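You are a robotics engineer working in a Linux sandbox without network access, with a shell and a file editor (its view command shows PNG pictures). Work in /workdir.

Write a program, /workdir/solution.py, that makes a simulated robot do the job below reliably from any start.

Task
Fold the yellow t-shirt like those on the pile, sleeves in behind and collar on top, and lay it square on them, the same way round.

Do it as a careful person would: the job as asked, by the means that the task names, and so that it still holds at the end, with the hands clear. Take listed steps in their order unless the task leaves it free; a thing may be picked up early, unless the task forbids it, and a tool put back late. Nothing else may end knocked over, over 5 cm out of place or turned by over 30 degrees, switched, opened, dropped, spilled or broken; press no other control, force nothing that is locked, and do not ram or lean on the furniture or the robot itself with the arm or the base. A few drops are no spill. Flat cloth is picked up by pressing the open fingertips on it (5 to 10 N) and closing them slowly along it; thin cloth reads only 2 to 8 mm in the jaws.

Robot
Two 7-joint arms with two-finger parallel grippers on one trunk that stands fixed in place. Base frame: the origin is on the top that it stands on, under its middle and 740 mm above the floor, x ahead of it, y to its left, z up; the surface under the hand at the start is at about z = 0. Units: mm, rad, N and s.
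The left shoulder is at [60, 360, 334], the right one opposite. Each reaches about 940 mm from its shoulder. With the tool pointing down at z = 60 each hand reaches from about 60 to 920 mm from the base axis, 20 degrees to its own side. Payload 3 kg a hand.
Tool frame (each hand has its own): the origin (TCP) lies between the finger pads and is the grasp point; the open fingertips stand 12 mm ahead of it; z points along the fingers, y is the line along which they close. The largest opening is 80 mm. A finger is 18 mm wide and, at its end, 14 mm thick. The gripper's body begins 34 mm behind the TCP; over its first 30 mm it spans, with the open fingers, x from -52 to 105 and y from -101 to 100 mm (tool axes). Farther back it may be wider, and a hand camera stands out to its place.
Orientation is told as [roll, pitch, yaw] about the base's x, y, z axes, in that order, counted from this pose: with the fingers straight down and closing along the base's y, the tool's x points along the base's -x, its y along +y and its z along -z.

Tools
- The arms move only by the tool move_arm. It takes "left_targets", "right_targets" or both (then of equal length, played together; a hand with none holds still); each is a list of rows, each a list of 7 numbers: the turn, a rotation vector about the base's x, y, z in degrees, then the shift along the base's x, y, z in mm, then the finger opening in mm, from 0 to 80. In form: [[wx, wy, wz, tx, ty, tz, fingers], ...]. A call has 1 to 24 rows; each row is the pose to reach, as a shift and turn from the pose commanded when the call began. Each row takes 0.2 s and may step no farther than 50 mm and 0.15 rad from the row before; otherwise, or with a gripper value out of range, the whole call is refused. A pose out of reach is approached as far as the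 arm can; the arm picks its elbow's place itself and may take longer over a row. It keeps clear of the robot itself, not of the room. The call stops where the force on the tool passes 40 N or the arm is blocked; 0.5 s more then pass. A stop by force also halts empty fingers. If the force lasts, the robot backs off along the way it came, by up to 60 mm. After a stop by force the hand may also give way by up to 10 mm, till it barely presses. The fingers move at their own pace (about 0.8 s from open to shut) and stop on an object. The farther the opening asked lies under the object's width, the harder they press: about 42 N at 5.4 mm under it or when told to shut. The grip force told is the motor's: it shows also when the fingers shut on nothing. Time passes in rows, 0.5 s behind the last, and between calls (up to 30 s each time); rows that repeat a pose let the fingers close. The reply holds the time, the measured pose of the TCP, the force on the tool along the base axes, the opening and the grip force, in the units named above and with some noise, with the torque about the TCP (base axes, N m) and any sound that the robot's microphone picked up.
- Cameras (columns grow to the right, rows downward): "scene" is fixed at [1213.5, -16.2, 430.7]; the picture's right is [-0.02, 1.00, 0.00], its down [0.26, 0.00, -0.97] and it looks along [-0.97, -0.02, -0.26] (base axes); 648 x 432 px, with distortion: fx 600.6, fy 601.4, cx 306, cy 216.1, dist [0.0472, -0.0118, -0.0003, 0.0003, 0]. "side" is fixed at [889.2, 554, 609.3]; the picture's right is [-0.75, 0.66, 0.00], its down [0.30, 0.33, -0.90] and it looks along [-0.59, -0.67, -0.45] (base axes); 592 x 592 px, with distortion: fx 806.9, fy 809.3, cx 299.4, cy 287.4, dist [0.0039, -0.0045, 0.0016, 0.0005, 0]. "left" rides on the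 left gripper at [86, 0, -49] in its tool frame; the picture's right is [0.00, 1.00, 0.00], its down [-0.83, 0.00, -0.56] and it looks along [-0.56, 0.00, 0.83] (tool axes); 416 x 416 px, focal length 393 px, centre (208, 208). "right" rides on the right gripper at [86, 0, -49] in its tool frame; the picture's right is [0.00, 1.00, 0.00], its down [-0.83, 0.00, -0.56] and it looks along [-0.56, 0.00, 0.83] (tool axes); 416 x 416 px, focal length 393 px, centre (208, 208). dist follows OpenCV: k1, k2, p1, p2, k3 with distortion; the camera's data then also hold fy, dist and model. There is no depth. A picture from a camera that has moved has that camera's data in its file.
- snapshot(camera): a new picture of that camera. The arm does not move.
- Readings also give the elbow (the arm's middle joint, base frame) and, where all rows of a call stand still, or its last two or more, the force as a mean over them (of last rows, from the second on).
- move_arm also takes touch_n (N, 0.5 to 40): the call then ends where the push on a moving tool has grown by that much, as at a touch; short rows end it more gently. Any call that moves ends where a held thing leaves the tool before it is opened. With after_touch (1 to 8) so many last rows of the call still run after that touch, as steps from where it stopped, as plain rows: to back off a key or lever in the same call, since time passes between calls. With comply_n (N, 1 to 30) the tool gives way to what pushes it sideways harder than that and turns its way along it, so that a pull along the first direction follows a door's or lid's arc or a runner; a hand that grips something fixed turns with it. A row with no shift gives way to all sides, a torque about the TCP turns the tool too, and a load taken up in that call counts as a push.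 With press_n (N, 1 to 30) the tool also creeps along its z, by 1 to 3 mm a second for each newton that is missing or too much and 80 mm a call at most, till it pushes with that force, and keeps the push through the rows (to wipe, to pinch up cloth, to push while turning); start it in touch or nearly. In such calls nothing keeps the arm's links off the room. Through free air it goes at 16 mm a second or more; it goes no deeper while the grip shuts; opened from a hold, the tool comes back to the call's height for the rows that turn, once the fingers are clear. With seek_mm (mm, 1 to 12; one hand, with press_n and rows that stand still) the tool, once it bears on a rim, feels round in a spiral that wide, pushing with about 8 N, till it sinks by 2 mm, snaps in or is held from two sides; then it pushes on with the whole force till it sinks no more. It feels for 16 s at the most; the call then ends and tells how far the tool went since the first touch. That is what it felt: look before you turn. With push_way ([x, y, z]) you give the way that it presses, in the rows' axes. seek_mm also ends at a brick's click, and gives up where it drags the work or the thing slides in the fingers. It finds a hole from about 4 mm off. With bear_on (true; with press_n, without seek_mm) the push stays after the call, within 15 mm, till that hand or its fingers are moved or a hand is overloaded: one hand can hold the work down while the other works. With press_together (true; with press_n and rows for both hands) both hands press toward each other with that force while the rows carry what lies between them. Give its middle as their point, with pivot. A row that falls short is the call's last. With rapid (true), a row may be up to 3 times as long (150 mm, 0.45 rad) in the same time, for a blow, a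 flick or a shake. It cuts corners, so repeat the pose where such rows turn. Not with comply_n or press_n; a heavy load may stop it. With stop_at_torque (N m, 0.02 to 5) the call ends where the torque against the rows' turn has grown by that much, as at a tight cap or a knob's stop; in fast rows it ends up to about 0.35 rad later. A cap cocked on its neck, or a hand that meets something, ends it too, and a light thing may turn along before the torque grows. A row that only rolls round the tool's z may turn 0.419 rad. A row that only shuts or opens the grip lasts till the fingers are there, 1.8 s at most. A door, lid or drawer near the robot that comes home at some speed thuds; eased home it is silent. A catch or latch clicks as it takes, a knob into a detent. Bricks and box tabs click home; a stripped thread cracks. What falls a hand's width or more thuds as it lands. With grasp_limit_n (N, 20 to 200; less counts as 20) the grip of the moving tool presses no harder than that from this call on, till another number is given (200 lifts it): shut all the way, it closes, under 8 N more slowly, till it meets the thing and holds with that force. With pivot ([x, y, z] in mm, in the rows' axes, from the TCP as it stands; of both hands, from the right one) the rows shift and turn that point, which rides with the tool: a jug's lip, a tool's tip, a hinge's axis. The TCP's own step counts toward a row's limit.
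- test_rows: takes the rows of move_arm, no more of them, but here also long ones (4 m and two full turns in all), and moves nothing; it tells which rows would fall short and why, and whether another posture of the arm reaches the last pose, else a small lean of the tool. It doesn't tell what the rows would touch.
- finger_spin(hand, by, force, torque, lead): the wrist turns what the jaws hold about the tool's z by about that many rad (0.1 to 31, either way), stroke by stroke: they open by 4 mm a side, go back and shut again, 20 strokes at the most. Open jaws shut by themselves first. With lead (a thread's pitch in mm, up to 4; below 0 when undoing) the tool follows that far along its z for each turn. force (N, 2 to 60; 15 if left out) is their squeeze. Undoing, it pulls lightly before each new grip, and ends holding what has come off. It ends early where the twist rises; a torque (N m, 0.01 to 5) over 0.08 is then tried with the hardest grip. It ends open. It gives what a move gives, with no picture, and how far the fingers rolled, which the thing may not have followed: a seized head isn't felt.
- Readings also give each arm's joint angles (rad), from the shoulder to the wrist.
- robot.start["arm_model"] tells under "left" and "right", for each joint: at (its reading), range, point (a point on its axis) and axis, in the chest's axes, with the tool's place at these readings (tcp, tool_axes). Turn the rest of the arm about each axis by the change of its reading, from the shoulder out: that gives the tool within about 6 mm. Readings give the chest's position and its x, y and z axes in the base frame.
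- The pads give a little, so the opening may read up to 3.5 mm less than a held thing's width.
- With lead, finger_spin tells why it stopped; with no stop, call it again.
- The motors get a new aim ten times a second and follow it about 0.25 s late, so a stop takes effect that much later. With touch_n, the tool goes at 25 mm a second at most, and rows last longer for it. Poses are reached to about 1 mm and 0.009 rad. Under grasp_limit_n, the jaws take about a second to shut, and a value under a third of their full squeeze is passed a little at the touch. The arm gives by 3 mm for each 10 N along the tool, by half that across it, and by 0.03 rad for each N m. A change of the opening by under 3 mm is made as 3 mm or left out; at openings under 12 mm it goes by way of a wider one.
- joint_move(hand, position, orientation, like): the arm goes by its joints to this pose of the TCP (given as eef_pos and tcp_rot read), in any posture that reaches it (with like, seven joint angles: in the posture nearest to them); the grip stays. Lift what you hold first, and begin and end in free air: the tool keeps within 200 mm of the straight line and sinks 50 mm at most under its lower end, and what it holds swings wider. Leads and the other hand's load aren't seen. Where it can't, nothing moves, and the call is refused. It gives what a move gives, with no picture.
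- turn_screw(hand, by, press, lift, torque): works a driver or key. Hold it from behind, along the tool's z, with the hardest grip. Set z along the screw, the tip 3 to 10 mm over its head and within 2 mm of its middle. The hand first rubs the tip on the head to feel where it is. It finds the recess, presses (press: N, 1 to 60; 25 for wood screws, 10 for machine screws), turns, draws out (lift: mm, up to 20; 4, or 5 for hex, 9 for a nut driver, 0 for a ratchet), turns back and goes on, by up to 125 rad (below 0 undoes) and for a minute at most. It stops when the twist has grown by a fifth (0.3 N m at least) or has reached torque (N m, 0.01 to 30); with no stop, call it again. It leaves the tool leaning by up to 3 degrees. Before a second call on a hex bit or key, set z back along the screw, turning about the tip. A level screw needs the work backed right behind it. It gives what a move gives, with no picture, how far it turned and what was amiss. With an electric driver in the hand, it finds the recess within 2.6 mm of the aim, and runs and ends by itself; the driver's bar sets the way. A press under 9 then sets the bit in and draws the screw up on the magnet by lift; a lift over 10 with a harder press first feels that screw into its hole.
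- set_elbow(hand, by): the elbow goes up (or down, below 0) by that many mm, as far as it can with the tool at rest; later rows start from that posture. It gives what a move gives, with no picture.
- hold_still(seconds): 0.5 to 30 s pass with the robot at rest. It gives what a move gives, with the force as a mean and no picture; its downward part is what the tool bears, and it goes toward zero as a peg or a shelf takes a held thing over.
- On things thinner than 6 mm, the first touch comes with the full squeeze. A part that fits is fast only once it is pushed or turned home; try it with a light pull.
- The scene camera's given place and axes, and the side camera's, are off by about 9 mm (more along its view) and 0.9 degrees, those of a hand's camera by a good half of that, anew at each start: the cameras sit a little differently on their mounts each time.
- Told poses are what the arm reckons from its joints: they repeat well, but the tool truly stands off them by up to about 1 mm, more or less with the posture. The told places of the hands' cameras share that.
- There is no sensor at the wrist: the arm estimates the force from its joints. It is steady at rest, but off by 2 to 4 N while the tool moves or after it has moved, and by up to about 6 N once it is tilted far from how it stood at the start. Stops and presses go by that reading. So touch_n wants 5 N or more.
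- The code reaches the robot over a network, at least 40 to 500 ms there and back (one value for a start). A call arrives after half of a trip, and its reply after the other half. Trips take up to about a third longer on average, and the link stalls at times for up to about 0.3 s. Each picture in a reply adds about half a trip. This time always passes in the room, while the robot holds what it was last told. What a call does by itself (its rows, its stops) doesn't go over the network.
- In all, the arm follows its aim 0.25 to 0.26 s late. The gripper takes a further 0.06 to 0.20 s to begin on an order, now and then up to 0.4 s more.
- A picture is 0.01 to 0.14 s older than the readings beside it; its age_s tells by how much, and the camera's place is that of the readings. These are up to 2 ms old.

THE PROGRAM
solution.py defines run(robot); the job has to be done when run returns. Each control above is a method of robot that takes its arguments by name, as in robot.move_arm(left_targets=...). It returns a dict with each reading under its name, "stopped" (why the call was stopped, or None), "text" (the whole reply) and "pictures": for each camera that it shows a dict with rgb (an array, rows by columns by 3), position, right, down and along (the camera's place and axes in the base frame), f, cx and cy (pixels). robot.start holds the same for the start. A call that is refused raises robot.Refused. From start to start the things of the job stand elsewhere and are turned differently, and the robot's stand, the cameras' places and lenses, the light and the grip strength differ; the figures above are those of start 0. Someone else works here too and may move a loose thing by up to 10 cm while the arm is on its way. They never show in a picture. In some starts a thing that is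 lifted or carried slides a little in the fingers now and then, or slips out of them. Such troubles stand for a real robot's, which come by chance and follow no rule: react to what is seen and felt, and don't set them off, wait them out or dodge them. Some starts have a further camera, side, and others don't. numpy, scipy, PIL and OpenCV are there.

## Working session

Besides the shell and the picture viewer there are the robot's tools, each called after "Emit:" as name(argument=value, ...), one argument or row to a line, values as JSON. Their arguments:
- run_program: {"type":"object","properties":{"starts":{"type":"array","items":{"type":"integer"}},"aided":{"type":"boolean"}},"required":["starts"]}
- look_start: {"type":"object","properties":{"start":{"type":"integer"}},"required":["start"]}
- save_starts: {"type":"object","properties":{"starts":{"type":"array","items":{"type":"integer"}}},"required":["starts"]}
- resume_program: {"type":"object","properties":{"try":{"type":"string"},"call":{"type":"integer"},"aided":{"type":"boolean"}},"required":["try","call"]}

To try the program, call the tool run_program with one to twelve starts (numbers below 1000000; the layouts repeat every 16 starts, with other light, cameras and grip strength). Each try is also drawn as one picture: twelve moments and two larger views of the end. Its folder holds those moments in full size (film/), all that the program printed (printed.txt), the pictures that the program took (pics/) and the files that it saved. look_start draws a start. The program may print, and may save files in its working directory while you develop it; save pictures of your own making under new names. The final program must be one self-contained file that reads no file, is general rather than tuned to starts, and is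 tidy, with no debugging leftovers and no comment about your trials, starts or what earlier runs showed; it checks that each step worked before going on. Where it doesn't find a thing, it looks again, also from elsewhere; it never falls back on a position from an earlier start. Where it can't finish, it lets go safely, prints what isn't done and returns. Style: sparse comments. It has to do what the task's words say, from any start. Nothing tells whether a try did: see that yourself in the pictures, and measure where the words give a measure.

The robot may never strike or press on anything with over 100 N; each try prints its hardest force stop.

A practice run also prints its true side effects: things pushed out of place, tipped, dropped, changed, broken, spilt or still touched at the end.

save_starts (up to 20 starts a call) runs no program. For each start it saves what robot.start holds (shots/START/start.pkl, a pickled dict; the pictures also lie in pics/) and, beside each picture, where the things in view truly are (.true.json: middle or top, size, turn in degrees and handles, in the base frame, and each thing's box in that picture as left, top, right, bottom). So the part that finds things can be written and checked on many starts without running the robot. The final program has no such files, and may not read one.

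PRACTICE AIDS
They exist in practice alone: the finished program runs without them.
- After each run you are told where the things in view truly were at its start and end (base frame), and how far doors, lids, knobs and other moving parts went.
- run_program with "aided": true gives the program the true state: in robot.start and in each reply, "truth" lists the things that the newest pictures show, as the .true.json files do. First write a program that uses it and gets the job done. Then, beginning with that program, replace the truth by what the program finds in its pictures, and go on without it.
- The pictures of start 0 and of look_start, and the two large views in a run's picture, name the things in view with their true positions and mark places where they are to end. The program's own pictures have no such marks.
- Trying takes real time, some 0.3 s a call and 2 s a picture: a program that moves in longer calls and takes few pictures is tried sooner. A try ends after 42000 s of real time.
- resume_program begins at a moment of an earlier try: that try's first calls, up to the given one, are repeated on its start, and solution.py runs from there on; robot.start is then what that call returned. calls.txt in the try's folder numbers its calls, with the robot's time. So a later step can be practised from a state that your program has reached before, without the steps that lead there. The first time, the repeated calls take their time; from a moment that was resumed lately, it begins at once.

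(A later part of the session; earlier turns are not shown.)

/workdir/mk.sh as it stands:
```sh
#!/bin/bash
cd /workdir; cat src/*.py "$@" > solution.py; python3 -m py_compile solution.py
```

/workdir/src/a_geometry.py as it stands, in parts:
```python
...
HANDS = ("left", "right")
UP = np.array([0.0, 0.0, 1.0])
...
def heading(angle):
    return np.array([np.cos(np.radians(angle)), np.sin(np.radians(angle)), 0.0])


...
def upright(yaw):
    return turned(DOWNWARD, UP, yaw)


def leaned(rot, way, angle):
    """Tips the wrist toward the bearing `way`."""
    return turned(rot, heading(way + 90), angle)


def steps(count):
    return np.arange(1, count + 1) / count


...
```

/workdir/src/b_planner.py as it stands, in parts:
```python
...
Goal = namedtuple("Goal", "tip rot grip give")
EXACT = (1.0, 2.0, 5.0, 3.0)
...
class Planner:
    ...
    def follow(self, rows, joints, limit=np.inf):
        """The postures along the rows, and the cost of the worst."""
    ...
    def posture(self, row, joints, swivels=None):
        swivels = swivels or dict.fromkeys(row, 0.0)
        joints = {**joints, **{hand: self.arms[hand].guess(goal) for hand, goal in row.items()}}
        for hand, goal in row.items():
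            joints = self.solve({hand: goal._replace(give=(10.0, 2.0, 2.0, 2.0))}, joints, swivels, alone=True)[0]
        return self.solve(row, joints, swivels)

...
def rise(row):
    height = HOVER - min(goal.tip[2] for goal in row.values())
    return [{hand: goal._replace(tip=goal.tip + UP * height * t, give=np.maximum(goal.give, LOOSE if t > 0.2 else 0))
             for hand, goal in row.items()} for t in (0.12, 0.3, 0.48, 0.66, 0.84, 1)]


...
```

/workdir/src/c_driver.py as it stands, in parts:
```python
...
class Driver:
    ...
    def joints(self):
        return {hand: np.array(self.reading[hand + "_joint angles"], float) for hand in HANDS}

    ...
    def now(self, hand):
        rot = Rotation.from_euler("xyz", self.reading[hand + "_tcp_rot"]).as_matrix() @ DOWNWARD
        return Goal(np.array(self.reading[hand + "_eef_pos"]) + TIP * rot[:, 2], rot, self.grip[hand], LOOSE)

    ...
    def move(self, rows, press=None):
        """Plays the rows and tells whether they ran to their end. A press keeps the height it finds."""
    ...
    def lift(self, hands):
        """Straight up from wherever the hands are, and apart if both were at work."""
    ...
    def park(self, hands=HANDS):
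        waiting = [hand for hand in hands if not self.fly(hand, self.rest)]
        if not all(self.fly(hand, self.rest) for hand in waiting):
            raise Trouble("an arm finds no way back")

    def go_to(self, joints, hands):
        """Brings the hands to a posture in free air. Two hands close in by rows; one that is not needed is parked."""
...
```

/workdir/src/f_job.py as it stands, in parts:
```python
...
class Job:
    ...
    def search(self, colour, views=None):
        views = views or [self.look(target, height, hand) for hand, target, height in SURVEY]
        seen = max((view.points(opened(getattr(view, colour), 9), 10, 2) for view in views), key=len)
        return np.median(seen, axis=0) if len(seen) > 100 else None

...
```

View /workdir/view/b.png

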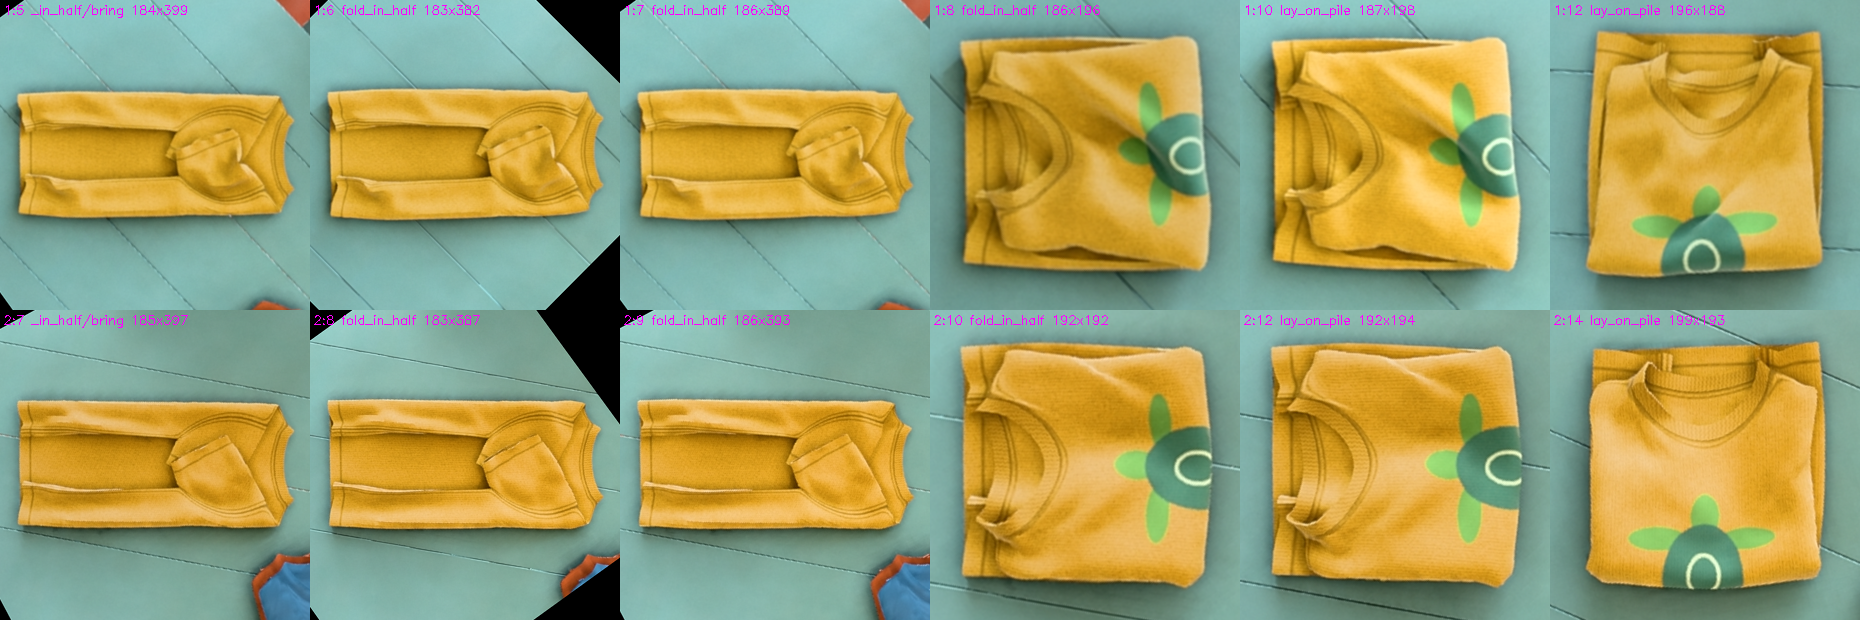

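View /workdir/view/a.png

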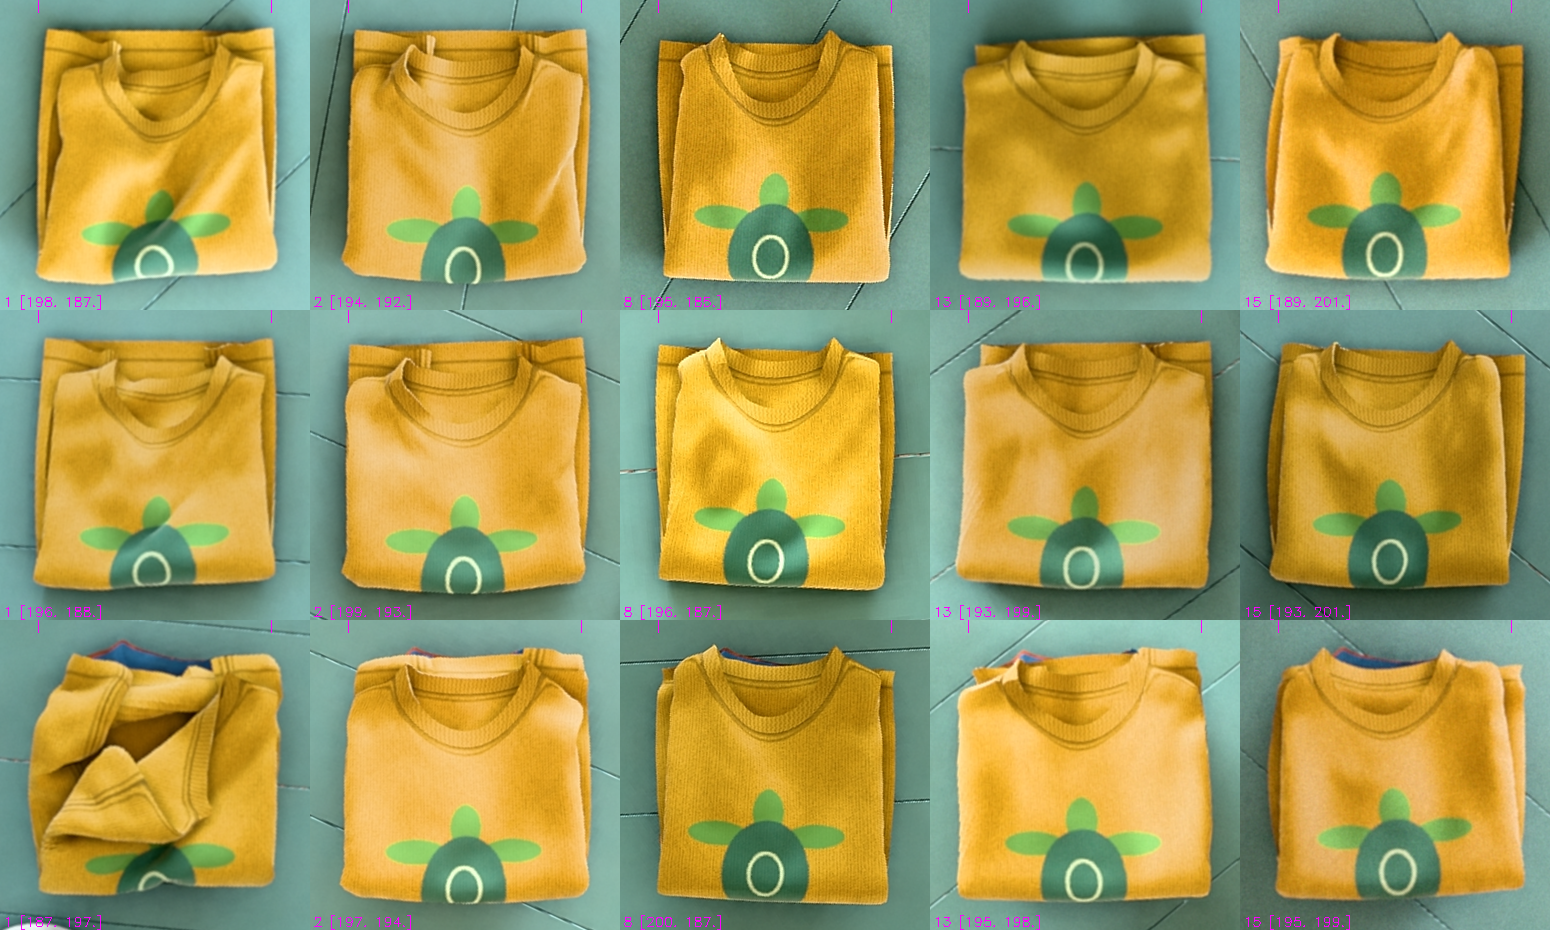

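```bash
cd /workdir && grep -h "MATCH (1, -1)" runs/016_start*/log.txt | cut -c1-120; sed 's/ left joints.*//; s/ right joints.*//' runs/016_start11/log.txt | cut -c1-190 | sed -n '30,110p'; grep -rl "test_rows" runs/*/solution.py | head -3; cat dev/off.py
```

```text
MATCH (1, -1) [445. -44.] 51.7 stray 4.7 [88, 91, 92, 88, 86] [88, 91, 90, 90, 89]
MATCH (1, -1) [415. -95.] 51.6 stray 4.9 [88, 90, 91, 88, 86] [87, 90, 89, 89, 89]
MATCH (1, -1) [ 387. -100.] -14.6 stray 5.7 [89, 91, 90, 87, 84] [87, 91, 89, 87, 85]
MATCH (1, -1) [ 387. -100.] -43.7 stray 6.0 [89, 91, 90, 88, 86] [87, 91, 89, 88, 86]
MATCH (1, -1) [ 390. -102.] -44.2 stray 14.4 [90, 92, 91, 88, 85] [88, 93, 91, 89, 85]
MATCH (1, -1) [418. -89.] 28.5 stray 7.6 [84, 89, 88, 84, 81] [88, 89, 87, 85, 83]
MATCH (1, -1) [417. -87.] 58.8 stray 7.4 [85, 89, 88, 85, 82] [87, 89, 87, 85, 84]
MATCH (1, -1) [375. -89.] 13.4 stray 12.8 [87, 88, 85, 84, 74] [83, 88, 85, 83, 80]
MATCH (1, -1) [373. -86.] 73.5 stray 14.2 [89, 89, 85, 82, 73] [85, 90, 86, 83, 77]
MATCH (1, -1) [361.  42.] 2.8 stray 8.1 [90, 92, 92, 93, 90] [86, 93, 93, 92, 90]
MATCH (1, -1) [420.  42.] 2.8 stray 9.1 [91, 93, 91, 93, 91] [85, 94, 93, 92, 91]
MATCH (1, -1) [ 403. -154.] 27.6 stray 6.0 [94, 93, 91, 85, 81] [97, 94, 89, 86, 82]
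MATCH (1, -1) [ 402. -153.] 57.6 stray 7.4 [96, 94, 91, 86, 82] [96, 94, 90, 85, 82]
MATCH (1, -1) [415. -62.] 39.4 stray 4.6 [89, 91, 90, 90, 89] [88, 91, 90, 90, 90]
MATCH (1, -1) [416. -64.] -34.9 stray 5.3 [91, 90, 91, 90, 90] [89, 92, 90, 90, 90]
MATCH (1, -1) [419. -66.] -35.0 stray 13.2 [91, 91, 91, 91, 93] [89, 92, 91, 91, 92]
MATCH (1, -1) [288.   3.] -172.7 stray 5.1 [89, 88, 84, 82, 78] [92, 86, 83, 83, 81]
MATCH (1, -1) [409. -49.] -113.2 stray 7.6 [90, 89, 85, 82, 79] [93, 87, 83, 83, 82]
MATCH (1, -1) [412. -43.] 8.1 stray 4.5 [89, 90, 88, 85, 83] [89, 90, 87, 86, 84]
MATCH (1, -1) [407.  34.] 19.5 stray 10.0 [96, 92, 87, 83, 80] [90, 93, 88, 82, 76]
MATCH (1, -1) [304.  -6.] 164.2 stray 5.5 [87, 89, 86, 83, 81] [91, 88, 84, 83, 83]
MATCH (1, -1) [ 395. -104.] 119.4 stray 4.7 [88, 87, 85, 82, 81] [90, 87, 84, 83, 82]
STATION [351. -86.] 7 -> [351. -86.] 7 4s
COST 2.1
#48 move_arm 10  fold_sides/perform/go_to t=125.1 (2s) 
       l [403.4, 142.6, 251.9] [   3.   -0. -141.] F [-0.4, 0.3, 0.5] op 79.9 q [ 0.58 -0.34 -0.02  2.67  0.02  0.76 -1.92]
       r [161.2, 31.3, 251.7] [ -15.    7. -173.] F [0.2, -0.3, -2.4] op 79.9 q [ 1.28 -0.43  0.04  2.83  0.    0.46 -1.95]
#49 move_arm 1  fold_sides/perform t=126.7 (1s) 
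       l [403.3, 142.8, 251.9] [   3.   -0. -141.] F [-0.4, 0.36, 0.47] op 32.4 q [ 0.58 -0.34 -0.02  2.67  0.02  0.76 -1.92]
       r [161.1, 31.4, 251.8] [ -15.    7. -173.] F [0.05, -0.54, -2.71] op 31.7 q [ 1.28 -0.43  0.04  2.83  0.    0.46 -1.95]
#52 move_arm 6  fold_sides/perform t=130.0 (5s) 
       l [403.2, 142.5, 17.9] [   3.    0. -142.] F [-0.1, 0.7, 0.8] op 32.4 q [ 0.55  0.38  0.03  2.68  0.08  0.03 -1.98]
       r [162.6, 34.3, 17.7] [   3.   -0. -173.] F [-1.5, -1.2, -0.7] op 31.7 q [ 1.08  0.39  0.17  2.6  -0.4   0.22 -1.64]
#53 move_arm 3 7 fold_sides/perform/settle t=131.6 (17s) 
       l [403.6, 143.8, 14.0] [   3.   -0. -141.] F [-0.4, 0.0, 1.7] op 32.4 q [ 0.52  0.4   0.05  2.68  0.09  0.02 -1.98]
       r [162.4, 34.4, 14.8] [   3.   -0. -172.] F [-0.9, -3.1, 7.9] op 31.2 q [ 1.08  0.4   0.15  2.6  -0.41  0.2  -1.64]
#54 move_arm 3 7 fold_sides/perform/settle t=133.1 (29s) 
       l [403.4, 143.1, 13.8] [   3.    0. -141.] F [-0.7, 2.1, 6.3] op 32.6 q [ 0.55  0.4   0.02  2.67  0.08  0.02 -1.97]
       r [162.1, 34.4, 15.0] [   3.    0. -173.] F [0.0, -3.2, 6.9] op 31.2 q [ 1.09  0.4   0.15  2.6  -0.41  0.21 -1.63]
#55 move_arm 7 7 fold_sides/perform t=135.3 (54s) 
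       l [412.4, 132.3, 14.2] [   3.   -0. -141.] F [-2.9, 1.6, 17.2] op 2.4 q [ 0.54  0.41  0.04  2.63  0.08  0.05 -1.97]
       r [164.3, 23.5, 14.9] [   3.    0. -173.] F [-1.3, 0.8, 6.6] op 2.9 q [ 1.08  0.39  0.14  2.63 -0.42  0.19 -1.63]
#56 move_arm 12  fold_sides/perform t=138.7 (85s) 
       l [442.0, -80.9, 27.6] [-19.  -1. 158.] F [0.8, 0.0, 0.1] op 2.4 q [ 0.85  0.68  0.07  1.9  -0.46  0.8  -2.26]
       r [173.5, -46.8, 27.2] [ -10.   -1. -170.] F [-0.7, 0.4, -0.8] op 2.6 q [ 1.01  0.32  0.02  2.91 -0.47 -0.24 -1.82]
#57 move_arm 7  fold_sides/perform t=141.2 (53s) 
       l [418.9, -138.9, 39.8] [  0.  -1. 158.] F [1.5, -0.2, 0.1] op 30.2 q [ 0.68  0.69  0.27  1.92 -0.28  0.59 -2.4 ]
       r [185.1, -107.0, 39.4] [   4.   -1. -170.] F [-2.4, 0.2, -1.8] op 29.8 q [ 1.02  0.14 -0.02  2.98 -0.48  0.09 -1.84]
#58 move_arm 6  fold_sides/perform/lift t=143.2 (3s) 
       l [418.9, -138.6, 252.5] [  1.  -3. 158.] F [-1.0, 0.2, 1.0] op 30.2 q [ 0.58  0.31  0.39  1.88 -0.1   1.   -2.52]
       r [184.7, -107.3, 252.7] [   4.    1. -170.] F [-0.9, 0.3, 0.7] op 29.8 q [ 1.16 -0.76 -0.01  2.95 -0.08  0.99 -2.13]
#59 move_arm 11  fold_sides/perform/lift t=146.4 (3s) 
       l [419.4, 230.3, 312.4] [  -1.   -3. -162.] F [-0.4, -0.3, 0.7] op 30.2 q [ 0.25 -0.46  0.08  2.58  0.06  1.06 -2.52]
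       r [339.8, -229.5, 311.3] [  3.   3. 161.] F [-1.7, 0.2, -1.7] op 29.8 q [ 0.74 -0.78 -0.25  2.8  -0.27  1.13 -2.13]
PERFORMED True
#62 move_arm 1  fold_sides t=155.2 (1s) 
       r [363.4, -41.2, 491.4] [ 0. 34. 88.] F [-1.36, -0.62, 0.48] op 79.9 q [ 0.94 -0.05  0.04  1.71 -0.33  1.99 -0.61]
FOUND 4 yellow fold_sides call 63
MATCH (1,) [346. -81.] 6.5 stray 4.9 [89, 93, 93, 92, 91]
COST 4.2
#66 move_arm 16  fold_sides/perform/go_to t=167.4 (3s) 
       l [193.5, -238.0, 251.3] [-14.  11.   3.] F [0.8, -0.1, 1.1] op 30.2 q [ 1.32  0.2  -0.    2.08  0.36  0.69  1.12]
       r [451.7, -293.6, 252.1] [ 12.   2. -24.] F [-0.6, -1.4, -0.2] op 79.9 q [ 0.38 -0.39 -0.28  2.71  0.14  0.74  0.44]
#67 move_arm 1  fold_sides/perform t=168.9 (1s) 
       l [193.4, -238.1, 251.4] [-14.  11.   2.] F [0.79, -0.07, 1.44] op 30.2 q [ 1.32  0.2  -0.    2.08  0.36  0.69  1.12]
       r [451.6, -293.6, 251.9] [ 12.   2. -24.] F [-0.62, -1.43, -0.25] op 31.9 q [ 0.38 -0.39 -0.28  2.71  0.14  0.74  0.44]
#70 move_arm 7  fold_sides/perform t=172.1 (2s)  left hand out of reach, approached as far as the arm can: row 5 (row 5: the arm would meet the robot's body; short by 13.0 mm and 0.017 rad)
       l [191.6, -241.9, 101.5] [-0.  0.  6.] F [-0.3, -1.3, 1.0] op 30.2 q [ 1.45  0.53 -0.1   1.97  0.09  0.64  1.41]
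       r [451.5, -290.9, 87.6] [  2.   0. -25.] F [-1.0, -0.6, -0.1] op 31.9 q [ 0.48  0.12 -0.28  2.74  0.21  0.27  0.45]
MOVE FAILED fold_sides/perform
#71 move_arm 7  fold_sides/perform/lift t=174.4 (2s) 
       l [192.8, -238.6, 265.1] [-12.   8.   3.] F [0.5, 0.5, 0.4] op 30.2 q [ 1.36  0.18 -0.04  2.06  0.29  0.72  1.2 ]
       r [451.1, -292.0, 252.9] [  6.   4. -25.] F [0.6, -0.2, -1.7] op 31.9 q [ 0.48 -0.36 -0.35  2.66  0.    0.83  0.58]
#72 move_arm 16  fold_sides/perform/lift t=178.7 (3s) 
       l [341.5, 232.4, 311.6] [-1. 15. 56.] F [-0.3, -0.5, 0.5] op 30.2 q [ 0.74 -0.79 -0.44  2.79 -0.04  1.13  1.43]
       r [451.2, -292.2, 311.7] [  5.   4. -27.] F [0.2, -0.3, -2.0] op 31.9 q [ 0.45 -0.46 -0.31  2.57 -0.02  1.    0.66]
PERFORMED False
#75 move_arm 1  fold_sides t=186.2 (1s) 
       r [358.1, -35.8, 490.6] [ 0. 34. 88.] F [-2.05, 0.97, 0.09] op 79.9 q [ 0.91 -0.05  0.08  1.7  -0.33  1.99 -0.61]
FOUND 5 yellow fold_sides call 76
MATCH (1,) [346. -81.] 6.5 stray 4.4 [89, 93, 92, 92, 91]
COST 4.2
#79 move_arm 16  fold_sides/perform/go_to t=198.4 (3s) 
       l [193.8, -238.4, 251.7] [-15.  11.   1.] F [0.2, -0.9, 0.2] op 30.2 q [1.27 0.2  0.05 2.09 0.38 0.66 1.09]
       r [451.1, -292.2, 251.6] [ 12.   3. -24.] F [-0.1, 0.4, 0.5] op 79.9 q [ 0.36 -0.38 -0.26  2.71  0.16  0.74  0.43]
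#80 move_arm 1  fold_sides/perform t=199.8 (1s) 
       l [193.8, -238.2, 251.7] [-15.  11.   2.] F [0.33, -0.9, 0.1] op 36.2 q [1.27 0.2  0.05 2.1  0.38 0.66 1.09]
       r [451.1, -292.1, 251.7] [ 12.   3. -24.] F [-0.25, 0.39, 0.49] op 36.0 q [ 0.36 -0.38 -0.26  2.71  0.16  0.74  0.43]
#83 move_arm 9  fold_sides/perform t=203.8 (2s)  left hand out of reach, approached as far as the arm can: row 7 (row 7: the arm would meet the robot's body; short by 11.0 mm and 0.035 rad)
       l [191.2, -240.3, 98.5] [0. 2. 6.] F [0.8, -0.1, -0.9] op 36.2 q [ 1.37  0.53 -0.02  1.96  0.07  0.65  1.41]
       r [451.7, -289.7, 87.9] [  2.  -1. -25.] F [-0.3, 0.5, -1.8] op 36.0 q [ 0.51  0.12 -0.3   2.74  0.2   0.26  0.46]
MOVE FAILED fold_sides/perform
#84 move_arm 6  fold_sides/perform/lift t=205.8 (1s) 
       l [191.5, -238.9, 261.9] [-12.   8.   4.] F [0.5, 0.5, 0.3] op 36.2 q [1.3  0.19 0.03 2.07 0.24 0.72 1.24]
       r [452.2, -290.9, 252.5] [  6.   4. -25.] F [-0.3, -0.8, -3.6] op 36.0 q [ 0.45 -0.36 -0.32  2.66  0.01  0.82  0.58]
#85 move_arm 16  fold_sides/perform/lift t=210.7 (4s) 
       l [342.5, 232.8, 312.2] [-1. 14. 58.] F [-0.6, -0.4, 0.5] op 36.2 q [ 0.7  -0.78 -0.39  2.79 -0.03  1.12  1.44]
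       r [452.2, -291.1, 311.5] [  6.   4. -26.] F [-0.8, -1.5, -1.7] op 36.0 q [ 0.46 -0.46 -0.32  2.58 -0.02  1.    0.65]
PERFORMED False
#88 move_arm 1  fold_sides t=218.7 (1s) 
       r [357.6, -36.2, 491.2] [-0. 34. 88.] F [-2.32, -0.55, -0.53] op 79.9 q [ 0.92 -0.05  0.08  1.71 -0.33  1.99 -0.61]
FOUND 6 yellow fold_sides call 89
MATCH (1,) [347. -81.] 6.5 stray 4.4 [89, 93, 92, 92, 91]
runs/009_start102/solution.py
runs/009_start118/solution.py
runs/009_start134/solution.py
import pickle,sys,time,glob
exec("".join(open(f).read() for f in sorted(glob.glob('/workdir/src/*.py'))))
L=pickle.load(open('/workdir/data/layouts.pkl','rb'))
class FakeRobot:
    def __init__(s,n): s.start=pickle.load(open(f'/workdir/shots/{n}/start.pkl','rb'))
def load(n):
    d=Driver(FakeRobot(n)); (to,ty,th),(fo,fy),(po,py)=L[n]
    d.planner.table=Box(Frame(to,ty),th,0); d.planner.pile=Box(Frame(po,py),np.array([100,90.]),41.)
    return d,Frame(fo,fy).moved(200),Frame(po,py)
def best(d,ways,limit=60):
    b=(np.inf,None)
    for i,w in enumerate(ways):
        c,q=d.planner.rehearse(key_rows(w),d.rest,limit)
        if c<limit: limit,b=c,(round(float(c),1),i)
    return b
def explain(d,rows,sw=(0,0),first=None):
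    P=d.planner
    q,c=P.posture(rows[0],d.rest,dict(zip(HANDS,sw))) if first is None else (first,0)
    for i,row in enumerate(rows):
        if i or first is not None: q,c=P.solve(row,q)
        s=f"{i:2d} c{c:6.1f}"
        B={h:P.arms[h].pose(q[h][None]) for h in HANDS}
        for h in row:
            tip,rot,b=B[h]
            cr=P.crowding(h,b,B[other(h)][2])[0]
            s+=f" |{h[0]} {np.round(row[h].tip).astype(int)} e{np.linalg.norm(tip[0]-row[h].tip):3.0f} r{np.round(Rotation.from_matrix(row[h].rot.T@rot[0]).as_rotvec(degrees=True)).astype(int)} q{np.round(q[h],1)} sw{P.arms[h].swivel(b)[0]:.0f} cr{(cr**2).sum():.1f}@{cr.argmax()}"
        print(s)
np.set_printoptions(linewidth=250,suppress=True)
```

```bash
cd /workdir && grep -B3 -A12 "test_rows" runs/009_start102/solution.py | tail -60; ls runs/009_start102; head -c 2500 runs/009_start102/log.txt; ls dev data
```

```text
            G = pair(sg, 130, np.array([x, 0, 150.]), 0, 0, (ap, ap), 40)
            for h in sg: fly(b, h, *G[h][:2])
            rows = [pair(sg, v, np.array([x, 0, 150.]), 0, 0, (ap, ap), 40) for v in (100, 90, 80, 75, 70, 65, 60, 55, 50)]
            r = robot.test_rows(**{h + "_targets": b.rows(h, [q[h] for q in rows]) for h in sg})
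            log("PROBE", x, ap, r["text"], [k for k in r if k != "text"])
def run2(robot):
    b = setup(robot)
    F = frame_of(b.shirt)
    k = startno() // 16
    rel2 = [(6, 0, 0.7, 18), (14, -2, 0.35, 30), (22, -4, 0, 30), (34, -4, 0, 30), (46, -4, 0, 30), (58, -4, 0, 30), (66, 10, 0, 30), (66, 50, 0, 30), (66, 95, 0, 30), (66, 140, 0, 30)]
    S = dict(w=30, m=20, roll=3, h=18, rel=rel2)
    C = [dict(flip=1, land=372, v=70, w=52, m=36, roll=8, more=8),
         dict(flip=1, land=372, v=70, w=62, m=46, roll=7, more=12),
         dict(flip=1, land=385, v=70, w=52, m=36, roll=10, more=14),
         dict(flip=1, land=385, v=70, w=66, m=50, roll=8, more=16),
         dict(flip=1, land=365, v=70, w=58, m=42, roll=8, more=4),
calls.txt
chang_scene.pkl
chang_scene.png
chang_side.pkl
chang_side.png
clay2_left.pkl
clay2_left.png
clay2_right.pkl
clay2_right.png
clay2_side.pkl
clay2_side.png
cover_scene.pkl
cover_scene.png
cover_side.pkl
cover_side.png
cp_left.pkl
cp_left.png
cp_right.pkl
cp_right.png
f1_side.pkl
f1_side.png
f2_side.pkl
f2_side.png
f3_left.pkl
f3_left.png
f4_right.pkl
f4_right.png
film
film.png
final_right.pkl
final_right.png
final_side.pkl
final_side.png
finalb_right.pkl
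finalb_right.png
log.txt
pics
printed.txt
solution.py
fly 1s ik 0.0 [-0.1 -0.6  0.   2.6  0.   1.1 -0.1] t=1.6
     l [429.8, 400.4, 340.4] [ 0.  0. -0.] F [0.2, -0.4, -2.6] op 80.0 0.0 q [-0.1 -0.6 -0.   2.6 -0.   1.1 -0.1]
fly 1s ik 0.0 [-0.1 -0.6  0.   2.6  0.   1.1 -0.1] t=3.5
     r [429.9, -400.1, 339.5] [-0. -0.  0.] F [0.0, -1.4, 0.2] op 80.0 0.1 q [-0.1 -0.6 -0.   2.6 -0.   1.1 -0.1]
fly 2s ik 0.0 [ 1.3  0.2 -0.   2.3 -0.   0.7  1. ] t=6.7
     r [224.9, 121.0, 161.8] [-3.  0. 13.] F [0.2, -1.7, 0.0] op 80.0 0.0 q [ 1.3  0.2 -0.   2.3 -0.   0.7  1. ]
fly 2s ik 0.0 [ 0.3 -0.1 -0.   2.7  0.1  0.5  1. ] t=9.1
     l [453.4, 251.3, 161.7] [-3. -0. 45.] F [-0.3, 0.0, -0.1] op 80.0 0.0 q [ 0.3 -0.1  0.   2.7  0.1  0.5  1. ]
play 1 rows 1s {} err {'r': 0, 'l': 0} t=10.8
     r [225.4, 120.7, 161.8] [-3.  0. 13.] F [0.35, -1.74, 0.04] op 30.0 0.0 q [ 1.3  0.2 -0.   2.3 -0.   0.7  1. ]
     l [453.3, 251.4, 161.8] [-3. -0. 45.] F [-0.14, -0.08, -0.03] op 30.0 0.2 q [ 0.3 -0.1  0.   2.7  0.1  0.5  1. ]
play 4 rows 2s {} err {'r': 1, 'l': 0} t=12.3
     r [224.2, 120.6, 19.7] [-3.  0. 13.] F [-0.1, -0.5, -0.4] op 30.0 0.0 q [ 1.3  0.5 -0.   2.3 -0.   0.4  1. ]
     l [453.8, 251.7, 20.3] [-3.  0. 45.] F [-2.7, -1.9, -1.4] op 30.0 0.1 q [0.2 0.4 0.1 2.7 0.1 0.1 0.9]
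play 11 rows 31s {'press_n': 7} err {'r': 5, 'l': 6} t=15.2
     r [229.0, 109.8, 14.9] [-3. -0. 13.] F [-0.8, -0.4, 7.4] op 2.5 7.4 q [ 1.3  0.5 -0.   2.3 -0.   0.3  1. ]
     l [462.9, 243.1, 14.0] [-3. -0. 45.] F [-2.1, 1.8, 7.3] op 2.7 8.4 q [0.3 0.4 0.  2.6 0.1 0.  0.9]
play 12 rows 40s {} err {'r': 5, 'l': 3} t=18.5
     r [248.0, 21.8, 26.0] [10.  0. 13.] F [-1.0, -1.5, 0.3] op 2.5 7.4 q [ 0.8  0.4  0.3  2.7  0.2 -0.   0.6]
     l [515.7, 4.8, 27.0] [ 20.   0. -18.] F [-0.8, 2.2, 1.6] op 2.7 8.5 q [ 0.7  0.7  0.   1.9 -0.5  0.7  0.8]
play 10 rows 24s {} err {'r': 1, 'l': 0} t=21.4
     r [261.5, -38.2, 169.8] [ 0. -0. 13.] F [-0.2, -0.7, 0.2] op 30.6 0.1 q [ 1.1 -0.2 -0.1  2.8 -0.   0.6  0.8]
     l [496.5, -52.6, 169.9] [  0.   0. -19.] F [0.2, 0.8, -1.4] op 29.6 0.1 q [ 0.5  0.4  0.3  2.  -0.2  0.8  0.5]
fly 2s ik 0.0 [-0.1 -0.6  0.   2.6  0.   1.1 -0.1] t=24.1
     l [429.8, 399.8, 340.2] [0. 0. 0.] F [0.6, -1.9, -1.0] op 29.6 0.1 q [-0.1 -0.6 -0.   2.6 -0.   1.1 -0.1]
fly 2s ik 0.0 [-0.1 -0.6  0.   2.6  0.   1.1 -0.1] t=27.0
     r [429.4, -399.9, 340.2] [ 0. -0.  0.] F [1.5, -2.4, -0.4] op 30.6 0.1 q [-0.1 -0.6 -0.   2.6  0.   1.1 -0.1]
snap f1 side [[262.0, -170.0, 2.0], [238.0, -13.0, 14.0], [534.0, -8.0, 9.0], [579.0, -177.0, 2.0]] [60data:
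layouts.pkl
v0.pkl
v1.pkl
v10.pkl
v11.pkl
v12.pkl
v13.pkl
v14.pkl
v15.pkl
v2.pkl
v3.pkl
v4.pkl
v5.pkl
v6.pkl
v7.pkl
v8.pkl
v9.pkl

dev:
a15.py
arm.py
body.py
cond.py
e1.py
e2.py
e3.py
e4.py
e5.py
e6.py
e7.py
e8.py
e_press.py
edge.py
fin.py
geo.py
hook.py
kin.py
lib0.py
off.py
ops.py
p1.py
p2.py
p3.py
p4.py
p5.py
s1.py
stage.py
sv.py
t1.py
t2.py
t3.py
t4.py
t5.py
t6.py
t7.py
t8.py
v1.py
v2.py
```

```bash
cd /workdir && sed -i 's/extra = \[x for x in l\["text"\].split("\\n") if not re.match(r"(left_|right_|chest|time|stopped|stops so far)", x)\]/extra = [x for x in l["text"].split("\\n") if not re.match(r"(left_|right_|chest|time|stopped|stops so far|(left|right) joints allow)", x)]/' dev/hook.py && grep -n "extra =" dev/hook.py && cat > dev/e_probe.py <<'EOF'


import os, re, pickle
STARTNO = int((re.search(r"start(\d+)", os.getcwd()) or [0, 0])[1])
def run(robot):
    rng = np.random.default_rng(STARTNO); d = Driver(robot); P = d.planner; out = []
    pile_left = STARTNO % 16 in (3, 8, 9)
    side = -1 if pile_left else 1          # probe on the side without the pile
    d.park()
    for n in range(70):
        kind = rng.choice(["other", "other", "other", "own", "mast"])
        hand = HANDS[(side > 0) == (kind == "other")] if kind != "mast" else HANDS[rng.integers(2)]
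        c = np.array([0, 0, 0.]) if kind == "mast" else np.array([60, 360. * side, 0])
        a = {"other": -side * rng.uniform(0, 85), "own": -side * rng.uniform(-10, 80), "mast": rng.uniform(-40, 40)}[kind]
        z = rng.choice([25, 25, 40, 70, 110, 160, 230]) + (35 if kind == "mast" else 0)
        r0 = 330 if kind != "own" else 400
        rot = leaned(upright(rng.uniform(-180, 180)), rng.uniform(-180, 180), rng.choice([0, 3, 10, 20]))
        g = Goal(c + heading(a) * r0 + UP * z, rot, 30, EXACT)
        q, cost = P.posture({hand: g}, d.rest)
        if cost > 3: continue
        up = P.follow(rise({hand: g}), q)[0][-1] if z < 200 else q
        try:
            d.go_to(up, [hand])
            d.move([{hand: g}])
            if np.linalg.norm(d.now(hand).tip - g.tip) > 5: d.lift([hand]); continue
            o = d.now(hand); k = int((r0 - 70) / 20)
            rows = [[0, 0, 0, *(-heading(a) * 20 * i).tolist(), 30.] for i in range(1, k + 1)]
            r = d.reading = robot.move_arm(**{hand + "_targets": rows})
            txt = [x for x in r["text"].split("\n") if "reach" in x]
            out.append(dict(kind=kind, hand=hand, q=d.joints(), text=txt, stopped=r["stopped"], tip=d.now(hand).tip, rot=d.now(hand).rot))
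            pickle.dump(out, open("probe.pkl", "wb"))
            back = o.tip - d.now(hand).tip; m = int(np.linalg.norm(back) / 40) + 1
            d.reading = robot.move_arm(**{hand + "_targets": [[0, 0, 0, *(back * t).tolist(), 30.] for t in steps(m)]})
            d.lift([hand])
        except (Trouble, robot.Refused) as e:
            print(n, e)
    d.park()
EOF
./mk.sh dev/e_probe.py
```

```text
23:            extra = [x for x in l["text"].split("\n") if not re.match(r"(left_|right_|chest|time|stopped|stops so far|(left|right) joints allow)", x)]
```

Emit:
run_program(
  starts=[0,1,2,3,5,6,8,10,12,13,24,15],
  aided=true,
)

```text
start 0: the program ran to its end; ended at 790 s after 317 calls; force stops 1, the hardest at 40 N; side effects: none; picture: runs/017_start0/film.png
truly, at the start (base frame, mm): yellow t-shirt middle [302.0, -37.0, 2.0], its own corners (two of the hem, then the upper outer ends) [[298.0, -291.0, 2.0], [58.0, -109.0, 2.0], [180.0, 183.0, 3.0], [546.0, -95.0, 3.0]], the middle of its top edge [411.0, 107.0, 2.0], 100% lying open; folded t-shirt middle [476.0, -429.0, 30.0], turned -80.0 degrees; folded t-shirt middle [474.0, -425.0, 10.0], turned -82.0 degrees
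truly, at the end (base frame, mm): yellow t-shirt middle [302.0, -37.0, 2.0], its own corners (two of the hem, then the upper outer ends) [[298.0, -291.0, 2.0], [58.0, -109.0, 2.0], [180.0, 183.0, 3.0], [546.0, -95.0, 3.0]], the middle of its top edge [411.0, 107.0, 2.0], 100% lying open; folded t-shirt middle [476.0, -429.0, 30.0], turned -80.0 degrees; folded t-shirt middle [474.0, -425.0, 10.0], turned -82.0 degrees
3 an arm finds no way to its place

start 1: the program ran to its end; ended at 753 s after 300 calls; force stops 0; side effects: none; picture: runs/017_start1/film.png
truly, at the start (base frame, mm): yellow t-shirt middle [396.0, -105.0, 2.0], its own corners (two of the hem, then the upper outer ends) [[161.0, -202.0, 2.0], [233.0, 90.0, 2.0], [549.0, 94.0, 3.0], [439.0, -353.0, 3.0]], the middle of its top edge [571.0, -148.0, 2.0], 100% lying open; folded t-shirt middle [279.0, -448.0, 30.0], turned -90.0 degrees; folded t-shirt middle [284.0, -443.0, 10.0], turned -93.0 degrees
truly, at the end (base frame, mm): yellow t-shirt middle [396.0, -105.0, 2.0], its own corners (two of the hem, then the upper outer ends) [[161.0, -202.0, 2.0], [233.0, 90.0, 2.0], [549.0, 94.0, 3.0], [439.0, -353.0, 3.0]], the middle of its top edge [571.0, -148.0, 2.0], 100% lying open; folded t-shirt middle [279.0, -448.0, 30.0], turned -90.0 degrees; folded t-shirt middle [284.0, -443.0, 10.0], turned -93.0 degrees

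start 2: the program ran to its end; ended at 760 s after 308 calls; force stops 0; side effects: none; picture: runs/017_start2/film.png
truly, at the start (base frame, mm): yellow t-shirt middle [273.0, -49.0, 2.0], its own corners (two of the hem, then the upper outer ends) [[317.0, -299.0, 2.0], [47.0, -166.0, 3.0], [111.0, 144.0, 3.0], [524.0, -60.0, 3.0]], the middle of its top edge [353.0, 113.0, 2.0], 100% lying open; folded t-shirt middle [491.0, -379.0, 30.0], turned -22.0 degrees; folded t-shirt middle [485.0, -370.0, 10.0], turned -24.0 degrees
truly, at the end (base frame, mm): yellow t-shirt middle [273.0, -49.0, 2.0], its own corners (two of the hem, then the upper outer ends) [[317.0, -299.0, 2.0], [47.0, -166.0, 3.0], [111.0, 144.0, 3.0], [524.0, -60.0, 3.0]], the middle of its top edge [353.0, 113.0, 2.0], 100% lying open; folded t-shirt middle [491.0, -379.0, 30.0], turned -22.0 degrees; folded t-shirt middle [485.0, -370.0, 10.0], turned -24.0 degrees
21 an arm finds no way to its place

start 3: the program ran to its end; ended at 796 s after 313 calls; force stops 0; side effects: none; picture: runs/017_start3/film.png
truly, at the start (base frame, mm): yellow t-shirt middle [277.0, 1.0, 2.0], its own corners (two of the hem, then the upper outer ends) [[463.0, 175.0, 2.0], [498.0, -124.0, 3.0], [204.0, -239.0, 3.0], [150.0, 218.0, 3.0]], the middle of its top edge [98.0, -20.0, 2.0], 100% lying open; folded t-shirt middle [402.0, 322.0, 30.0], turned 67.0 degrees; folded t-shirt middle [399.0, 320.0, 10.0], turned 64.0 degrees
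truly, at the end (base frame, mm): yellow t-shirt middle [277.0, 1.0, 2.0], its own corners (two of the hem, then the upper outer ends) [[463.0, 175.0, 2.0], [498.0, -124.0, 3.0], [204.0, -239.0, 3.0], [150.0, 218.0, 3.0]], the middle of its top edge [98.0, -20.0, 2.0], 100% lying open; folded t-shirt middle [402.0, 322.0, 30.0], turned 67.0 degrees; folded t-shirt middle [399.0, 320.0, 10.0], turned 64.0 degrees
68 an arm finds no way to its place

start 5: the program ran to its end; ended at 658 s after 271 calls; force stops 0; side effects: none; picture: runs/017_start5/film.png
truly, at the start (base frame, mm): yellow t-shirt middle [424.0, -41.0, 2.0], its own corners (two of the hem, then the upper outer ends) [[243.0, -220.0, 2.0], [199.0, 78.0, 3.0], [490.0, 201.0, 3.0], [557.0, -254.0, 3.0]], the middle of its top edge [602.0, -15.0, 2.0], 100% lying open; folded t-shirt middle [316.0, -510.0, 30.0], turned -112.0 degrees; folded t-shirt middle [319.0, -507.0, 10.0], turned -114.0 degrees
truly, at the end (base frame, mm): yellow t-shirt middle [424.0, -41.0, 2.0], its own corners (two of the hem, then the upper outer ends) [[243.0, -220.0, 2.0], [199.0, 78.0, 3.0], [490.0, 201.0, 3.0], [557.0, -254.0, 3.0]], the middle of its top edge [602.0, -15.0, 2.0], 100% lying open; folded t-shirt middle [316.0, -510.0, 30.0], turned -112.0 degrees; folded t-shirt middle [319.0, -507.0, 10.0], turned -114.0 degrees
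1 an arm finds no way to its place
17 an arm finds no way to its place

start 6: the program ran to its end; ended at 830 s after 309 calls; force stops 0; side effects: none; picture: runs/017_start6/film.png
truly, at the start (base frame, mm): yellow t-shirt middle [431.0, 19.0, 2.0], its own corners (two of the hem, then the upper outer ends) [[265.0, -174.0, 2.0], [197.0, 119.0, 3.0], [477.0, 266.0, 3.0], [581.0, -182.0, 3.0]], the middle of its top edge [606.0, 60.0, 2.0], 100% lying open; folded t-shirt middle [391.0, -389.0, 30.0], turned -77.0 degrees; folded t-shirt middle [395.0, -379.0, 10.0], turned -79.0 degrees
truly, at the end (base frame, mm): yellow t-shirt middle [431.0, 19.0, 2.0], its own corners (two of the hem, then the upper outer ends) [[265.0, -174.0, 2.0], [197.0, 119.0, 3.0], [477.0, 266.0, 3.0], [581.0, -182.0, 3.0]], the middle of its top edge [606.0, 60.0, 2.0], 100% lying open; folded t-shirt middle [391.0, -389.0, 30.0], turned -77.0 degrees; folded t-shirt middle [395.0, -379.0, 10.0], turned -79.0 degrees

start 8: the program ran to its end; ended at 753 s after 298 calls; force stops 0; side effects: none; picture: runs/017_start8/film.png
truly, at the start (base frame, mm): yellow t-shirt middle [263.0, -52.0, 2.0], its own corners (two of the hem, then the upper outer ends) [[501.0, 38.0, 2.0], [420.0, -252.0, 3.0], [104.0, -246.0, 3.0], [228.0, 197.0, 3.0]], the middle of its top edge [90.0, -3.0, 2.0], 100% lying open; folded t-shirt middle [430.0, 268.0, 30.0], turned 84.0 degrees; folded t-shirt middle [425.0, 264.0, 10.0], turned 81.0 degrees
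truly, at the end (base frame, mm): yellow t-shirt middle [263.0, -52.0, 2.0], its own corners (two of the hem, then the upper outer ends) [[501.0, 38.0, 2.0], [420.0, -252.0, 3.0], [104.0, -246.0, 3.0], [228.0, 197.0, 3.0]], the middle of its top edge [90.0, -3.0, 2.0], 100% lying open; folded t-shirt middle [430.0, 268.0, 30.0], turned 84.0 degrees; folded t-shirt middle [425.0, 264.0, 10.0], turned 81.0 degrees
42 an arm finds no way to its place

start 10: the program ran to its end; ended at 786 s after 321 calls; force stops 0; side effects: none; picture: runs/017_start10/film.png
truly, at the start (base frame, mm): yellow t-shirt middle [370.0, -83.0, 2.0], its own corners (two of the hem, then the upper outer ends) [[268.0, -316.0, 2.0], [117.0, -55.0, 3.0], [343.0, 167.0, 3.0], [573.0, -231.0, 3.0]], the middle of its top edge [526.0, 7.0, 2.0], 100% lying open; folded t-shirt middle [253.0, -545.0, 30.0], turned -115.0 degrees; folded t-shirt middle [255.0, -543.0, 10.0], turned -118.0 degrees
truly, at the end (base frame, mm): yellow t-shirt middle [370.0, -83.0, 2.0], its own corners (two of the hem, then the upper outer ends) [[268.0, -316.0, 2.0], [117.0, -55.0, 3.0], [343.0, 167.0, 3.0], [573.0, -231.0, 3.0]], the middle of its top edge [526.0, 7.0, 2.0], 100% lying open; folded t-shirt middle [253.0, -545.0, 30.0], turned -115.0 degrees; folded t-shirt middle [255.0, -543.0, 10.0], turned -118.0 degrees
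23 an arm finds no way to its place

start 12: the program ran to its end; ended at 663 s after 263 calls; force stops 0; side effects: none; picture: runs/017_start12/film.png
truly, at the start (base frame, mm): yellow t-shirt middle [296.0, -41.0, 2.0], its own corners (two of the hem, then the upper outer ends) [[135.0, -238.0, 2.0], [60.0, 54.0, 3.0], [336.0, 207.0, 3.0], [451.0, -239.0, 3.0]], the middle of its top edge [470.0, 4.0, 2.0], 100% lying open
truly, at the end (base frame, mm): yellow t-shirt middle [296.0, -41.0, 2.0], its own corners (two of the hem, then the upper outer ends) [[135.0, -238.0, 2.0], [60.0, 54.0, 3.0], [336.0, 207.0, 3.0], [451.0, -239.0, 3.0]], the middle of its top edge [470.0, 4.0, 2.0], 100% lying open; folded t-shirt middle [281.0, -464.0, 30.0], turned -57.0 degrees; folded t-shirt middle [281.0, -459.0, 10.0], turned -60.0 degrees
16 an arm finds no way to its place

start 13: the program ran to its end; ended at 756 s after 304 calls; force stops 0; side effects: none; picture: runs/017_start13/film.png
truly, at the start (base frame, mm): yellow t-shirt middle [369.0, 47.0, 2.0], its own corners (two of the hem, then the upper outer ends) [[206.0, -148.0, 2.0], [133.0, 144.0, 3.0], [411.0, 295.0, 3.0], [522.0, -152.0, 3.0]], the middle of its top edge [543.0, 91.0, 2.0], 100% lying open; folded t-shirt middle [467.0, -354.0, 30.0], turned -125.0 degrees; folded t-shirt middle [468.0, -350.0, 10.0], turned -128.0 degrees
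truly, at the end (base frame, mm): yellow t-shirt middle [369.0, 47.0, 2.0], its own corners (two of the hem, then the upper outer ends) [[206.0, -148.0, 2.0], [133.0, 144.0, 3.0], [411.0, 295.0, 3.0], [522.0, -152.0, 3.0]], the middle of its top edge [543.0, 91.0, 2.0], 100% lying open; folded t-shirt middle [467.0, -354.0, 30.0], turned -125.0 degrees; folded t-shirt middle [468.0, -350.0, 10.0], turned -128.0 degrees

start 24: the program ran to its end; ended at 774 s after 323 calls; force stops 0; side effects: none; picture: runs/017_start24/film.png
truly, at the start (base frame, mm): yellow t-shirt middle [263.0, -52.0, 2.0], its own corners (two of the hem, then the upper outer ends) [[501.0, 38.0, 2.0], [420.0, -252.0, 3.0], [104.0, -246.0, 3.0], [228.0, 197.0, 3.0]], the middle of its top edge [90.0, -3.0, 2.0], 100% lying open; folded t-shirt middle [430.0, 268.0, 30.0], turned 84.0 degrees; folded t-shirt middle [425.0, 264.0, 10.0], turned 81.0 degrees
truly, at the end (base frame, mm): yellow t-shirt middle [263.0, -52.0, 2.0], its own corners (two of the hem, then the upper outer ends) [[501.0, 38.0, 2.0], [420.0, -252.0, 3.0], [104.0, -246.0, 3.0], [228.0, 197.0, 3.0]], the middle of its top edge [90.0, -3.0, 2.0], 100% lying open; folded t-shirt middle [430.0, 268.0, 30.0], turned 84.0 degrees; folded t-shirt middle [425.0, 264.0, 10.0], turned 81.0 degrees

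start 15: the program ran to its end; ended at 690 s after 285 calls; force stops 0; side effects: none; picture: runs/017_start15/film.png
truly, at the start (base frame, mm): yellow t-shirt middle [326.0, -101.0, 2.0], its own corners (two of the hem, then the upper outer ends) [[213.0, -328.0, 2.0], [75.0, -60.0, 3.0], [311.0, 150.0, 3.0], [521.0, -260.0, 3.0]], the middle of its top edge [487.0, -19.0, 2.0], 100% lying open; folded t-shirt middle [344.0, -564.0, 30.0], turned -50.0 degrees; folded t-shirt middle [343.0, -563.0, 10.0], turned -53.0 degrees
truly, at the end (base frame, mm): yellow t-shirt middle [326.0, -101.0, 2.0], its own corners (two of the hem, then the upper outer ends) [[213.0, -328.0, 2.0], [75.0, -60.0, 3.0], [311.0, 150.0, 3.0], [521.0, -260.0, 3.0]], the middle of its top edge [487.0, -19.0, 2.0], 100% lying open; folded t-shirt middle [344.0, -564.0, 30.0], turned -50.0 degrees; folded t-shirt middle [343.0, -563.0, 10.0], turned -53.0 degrees
```

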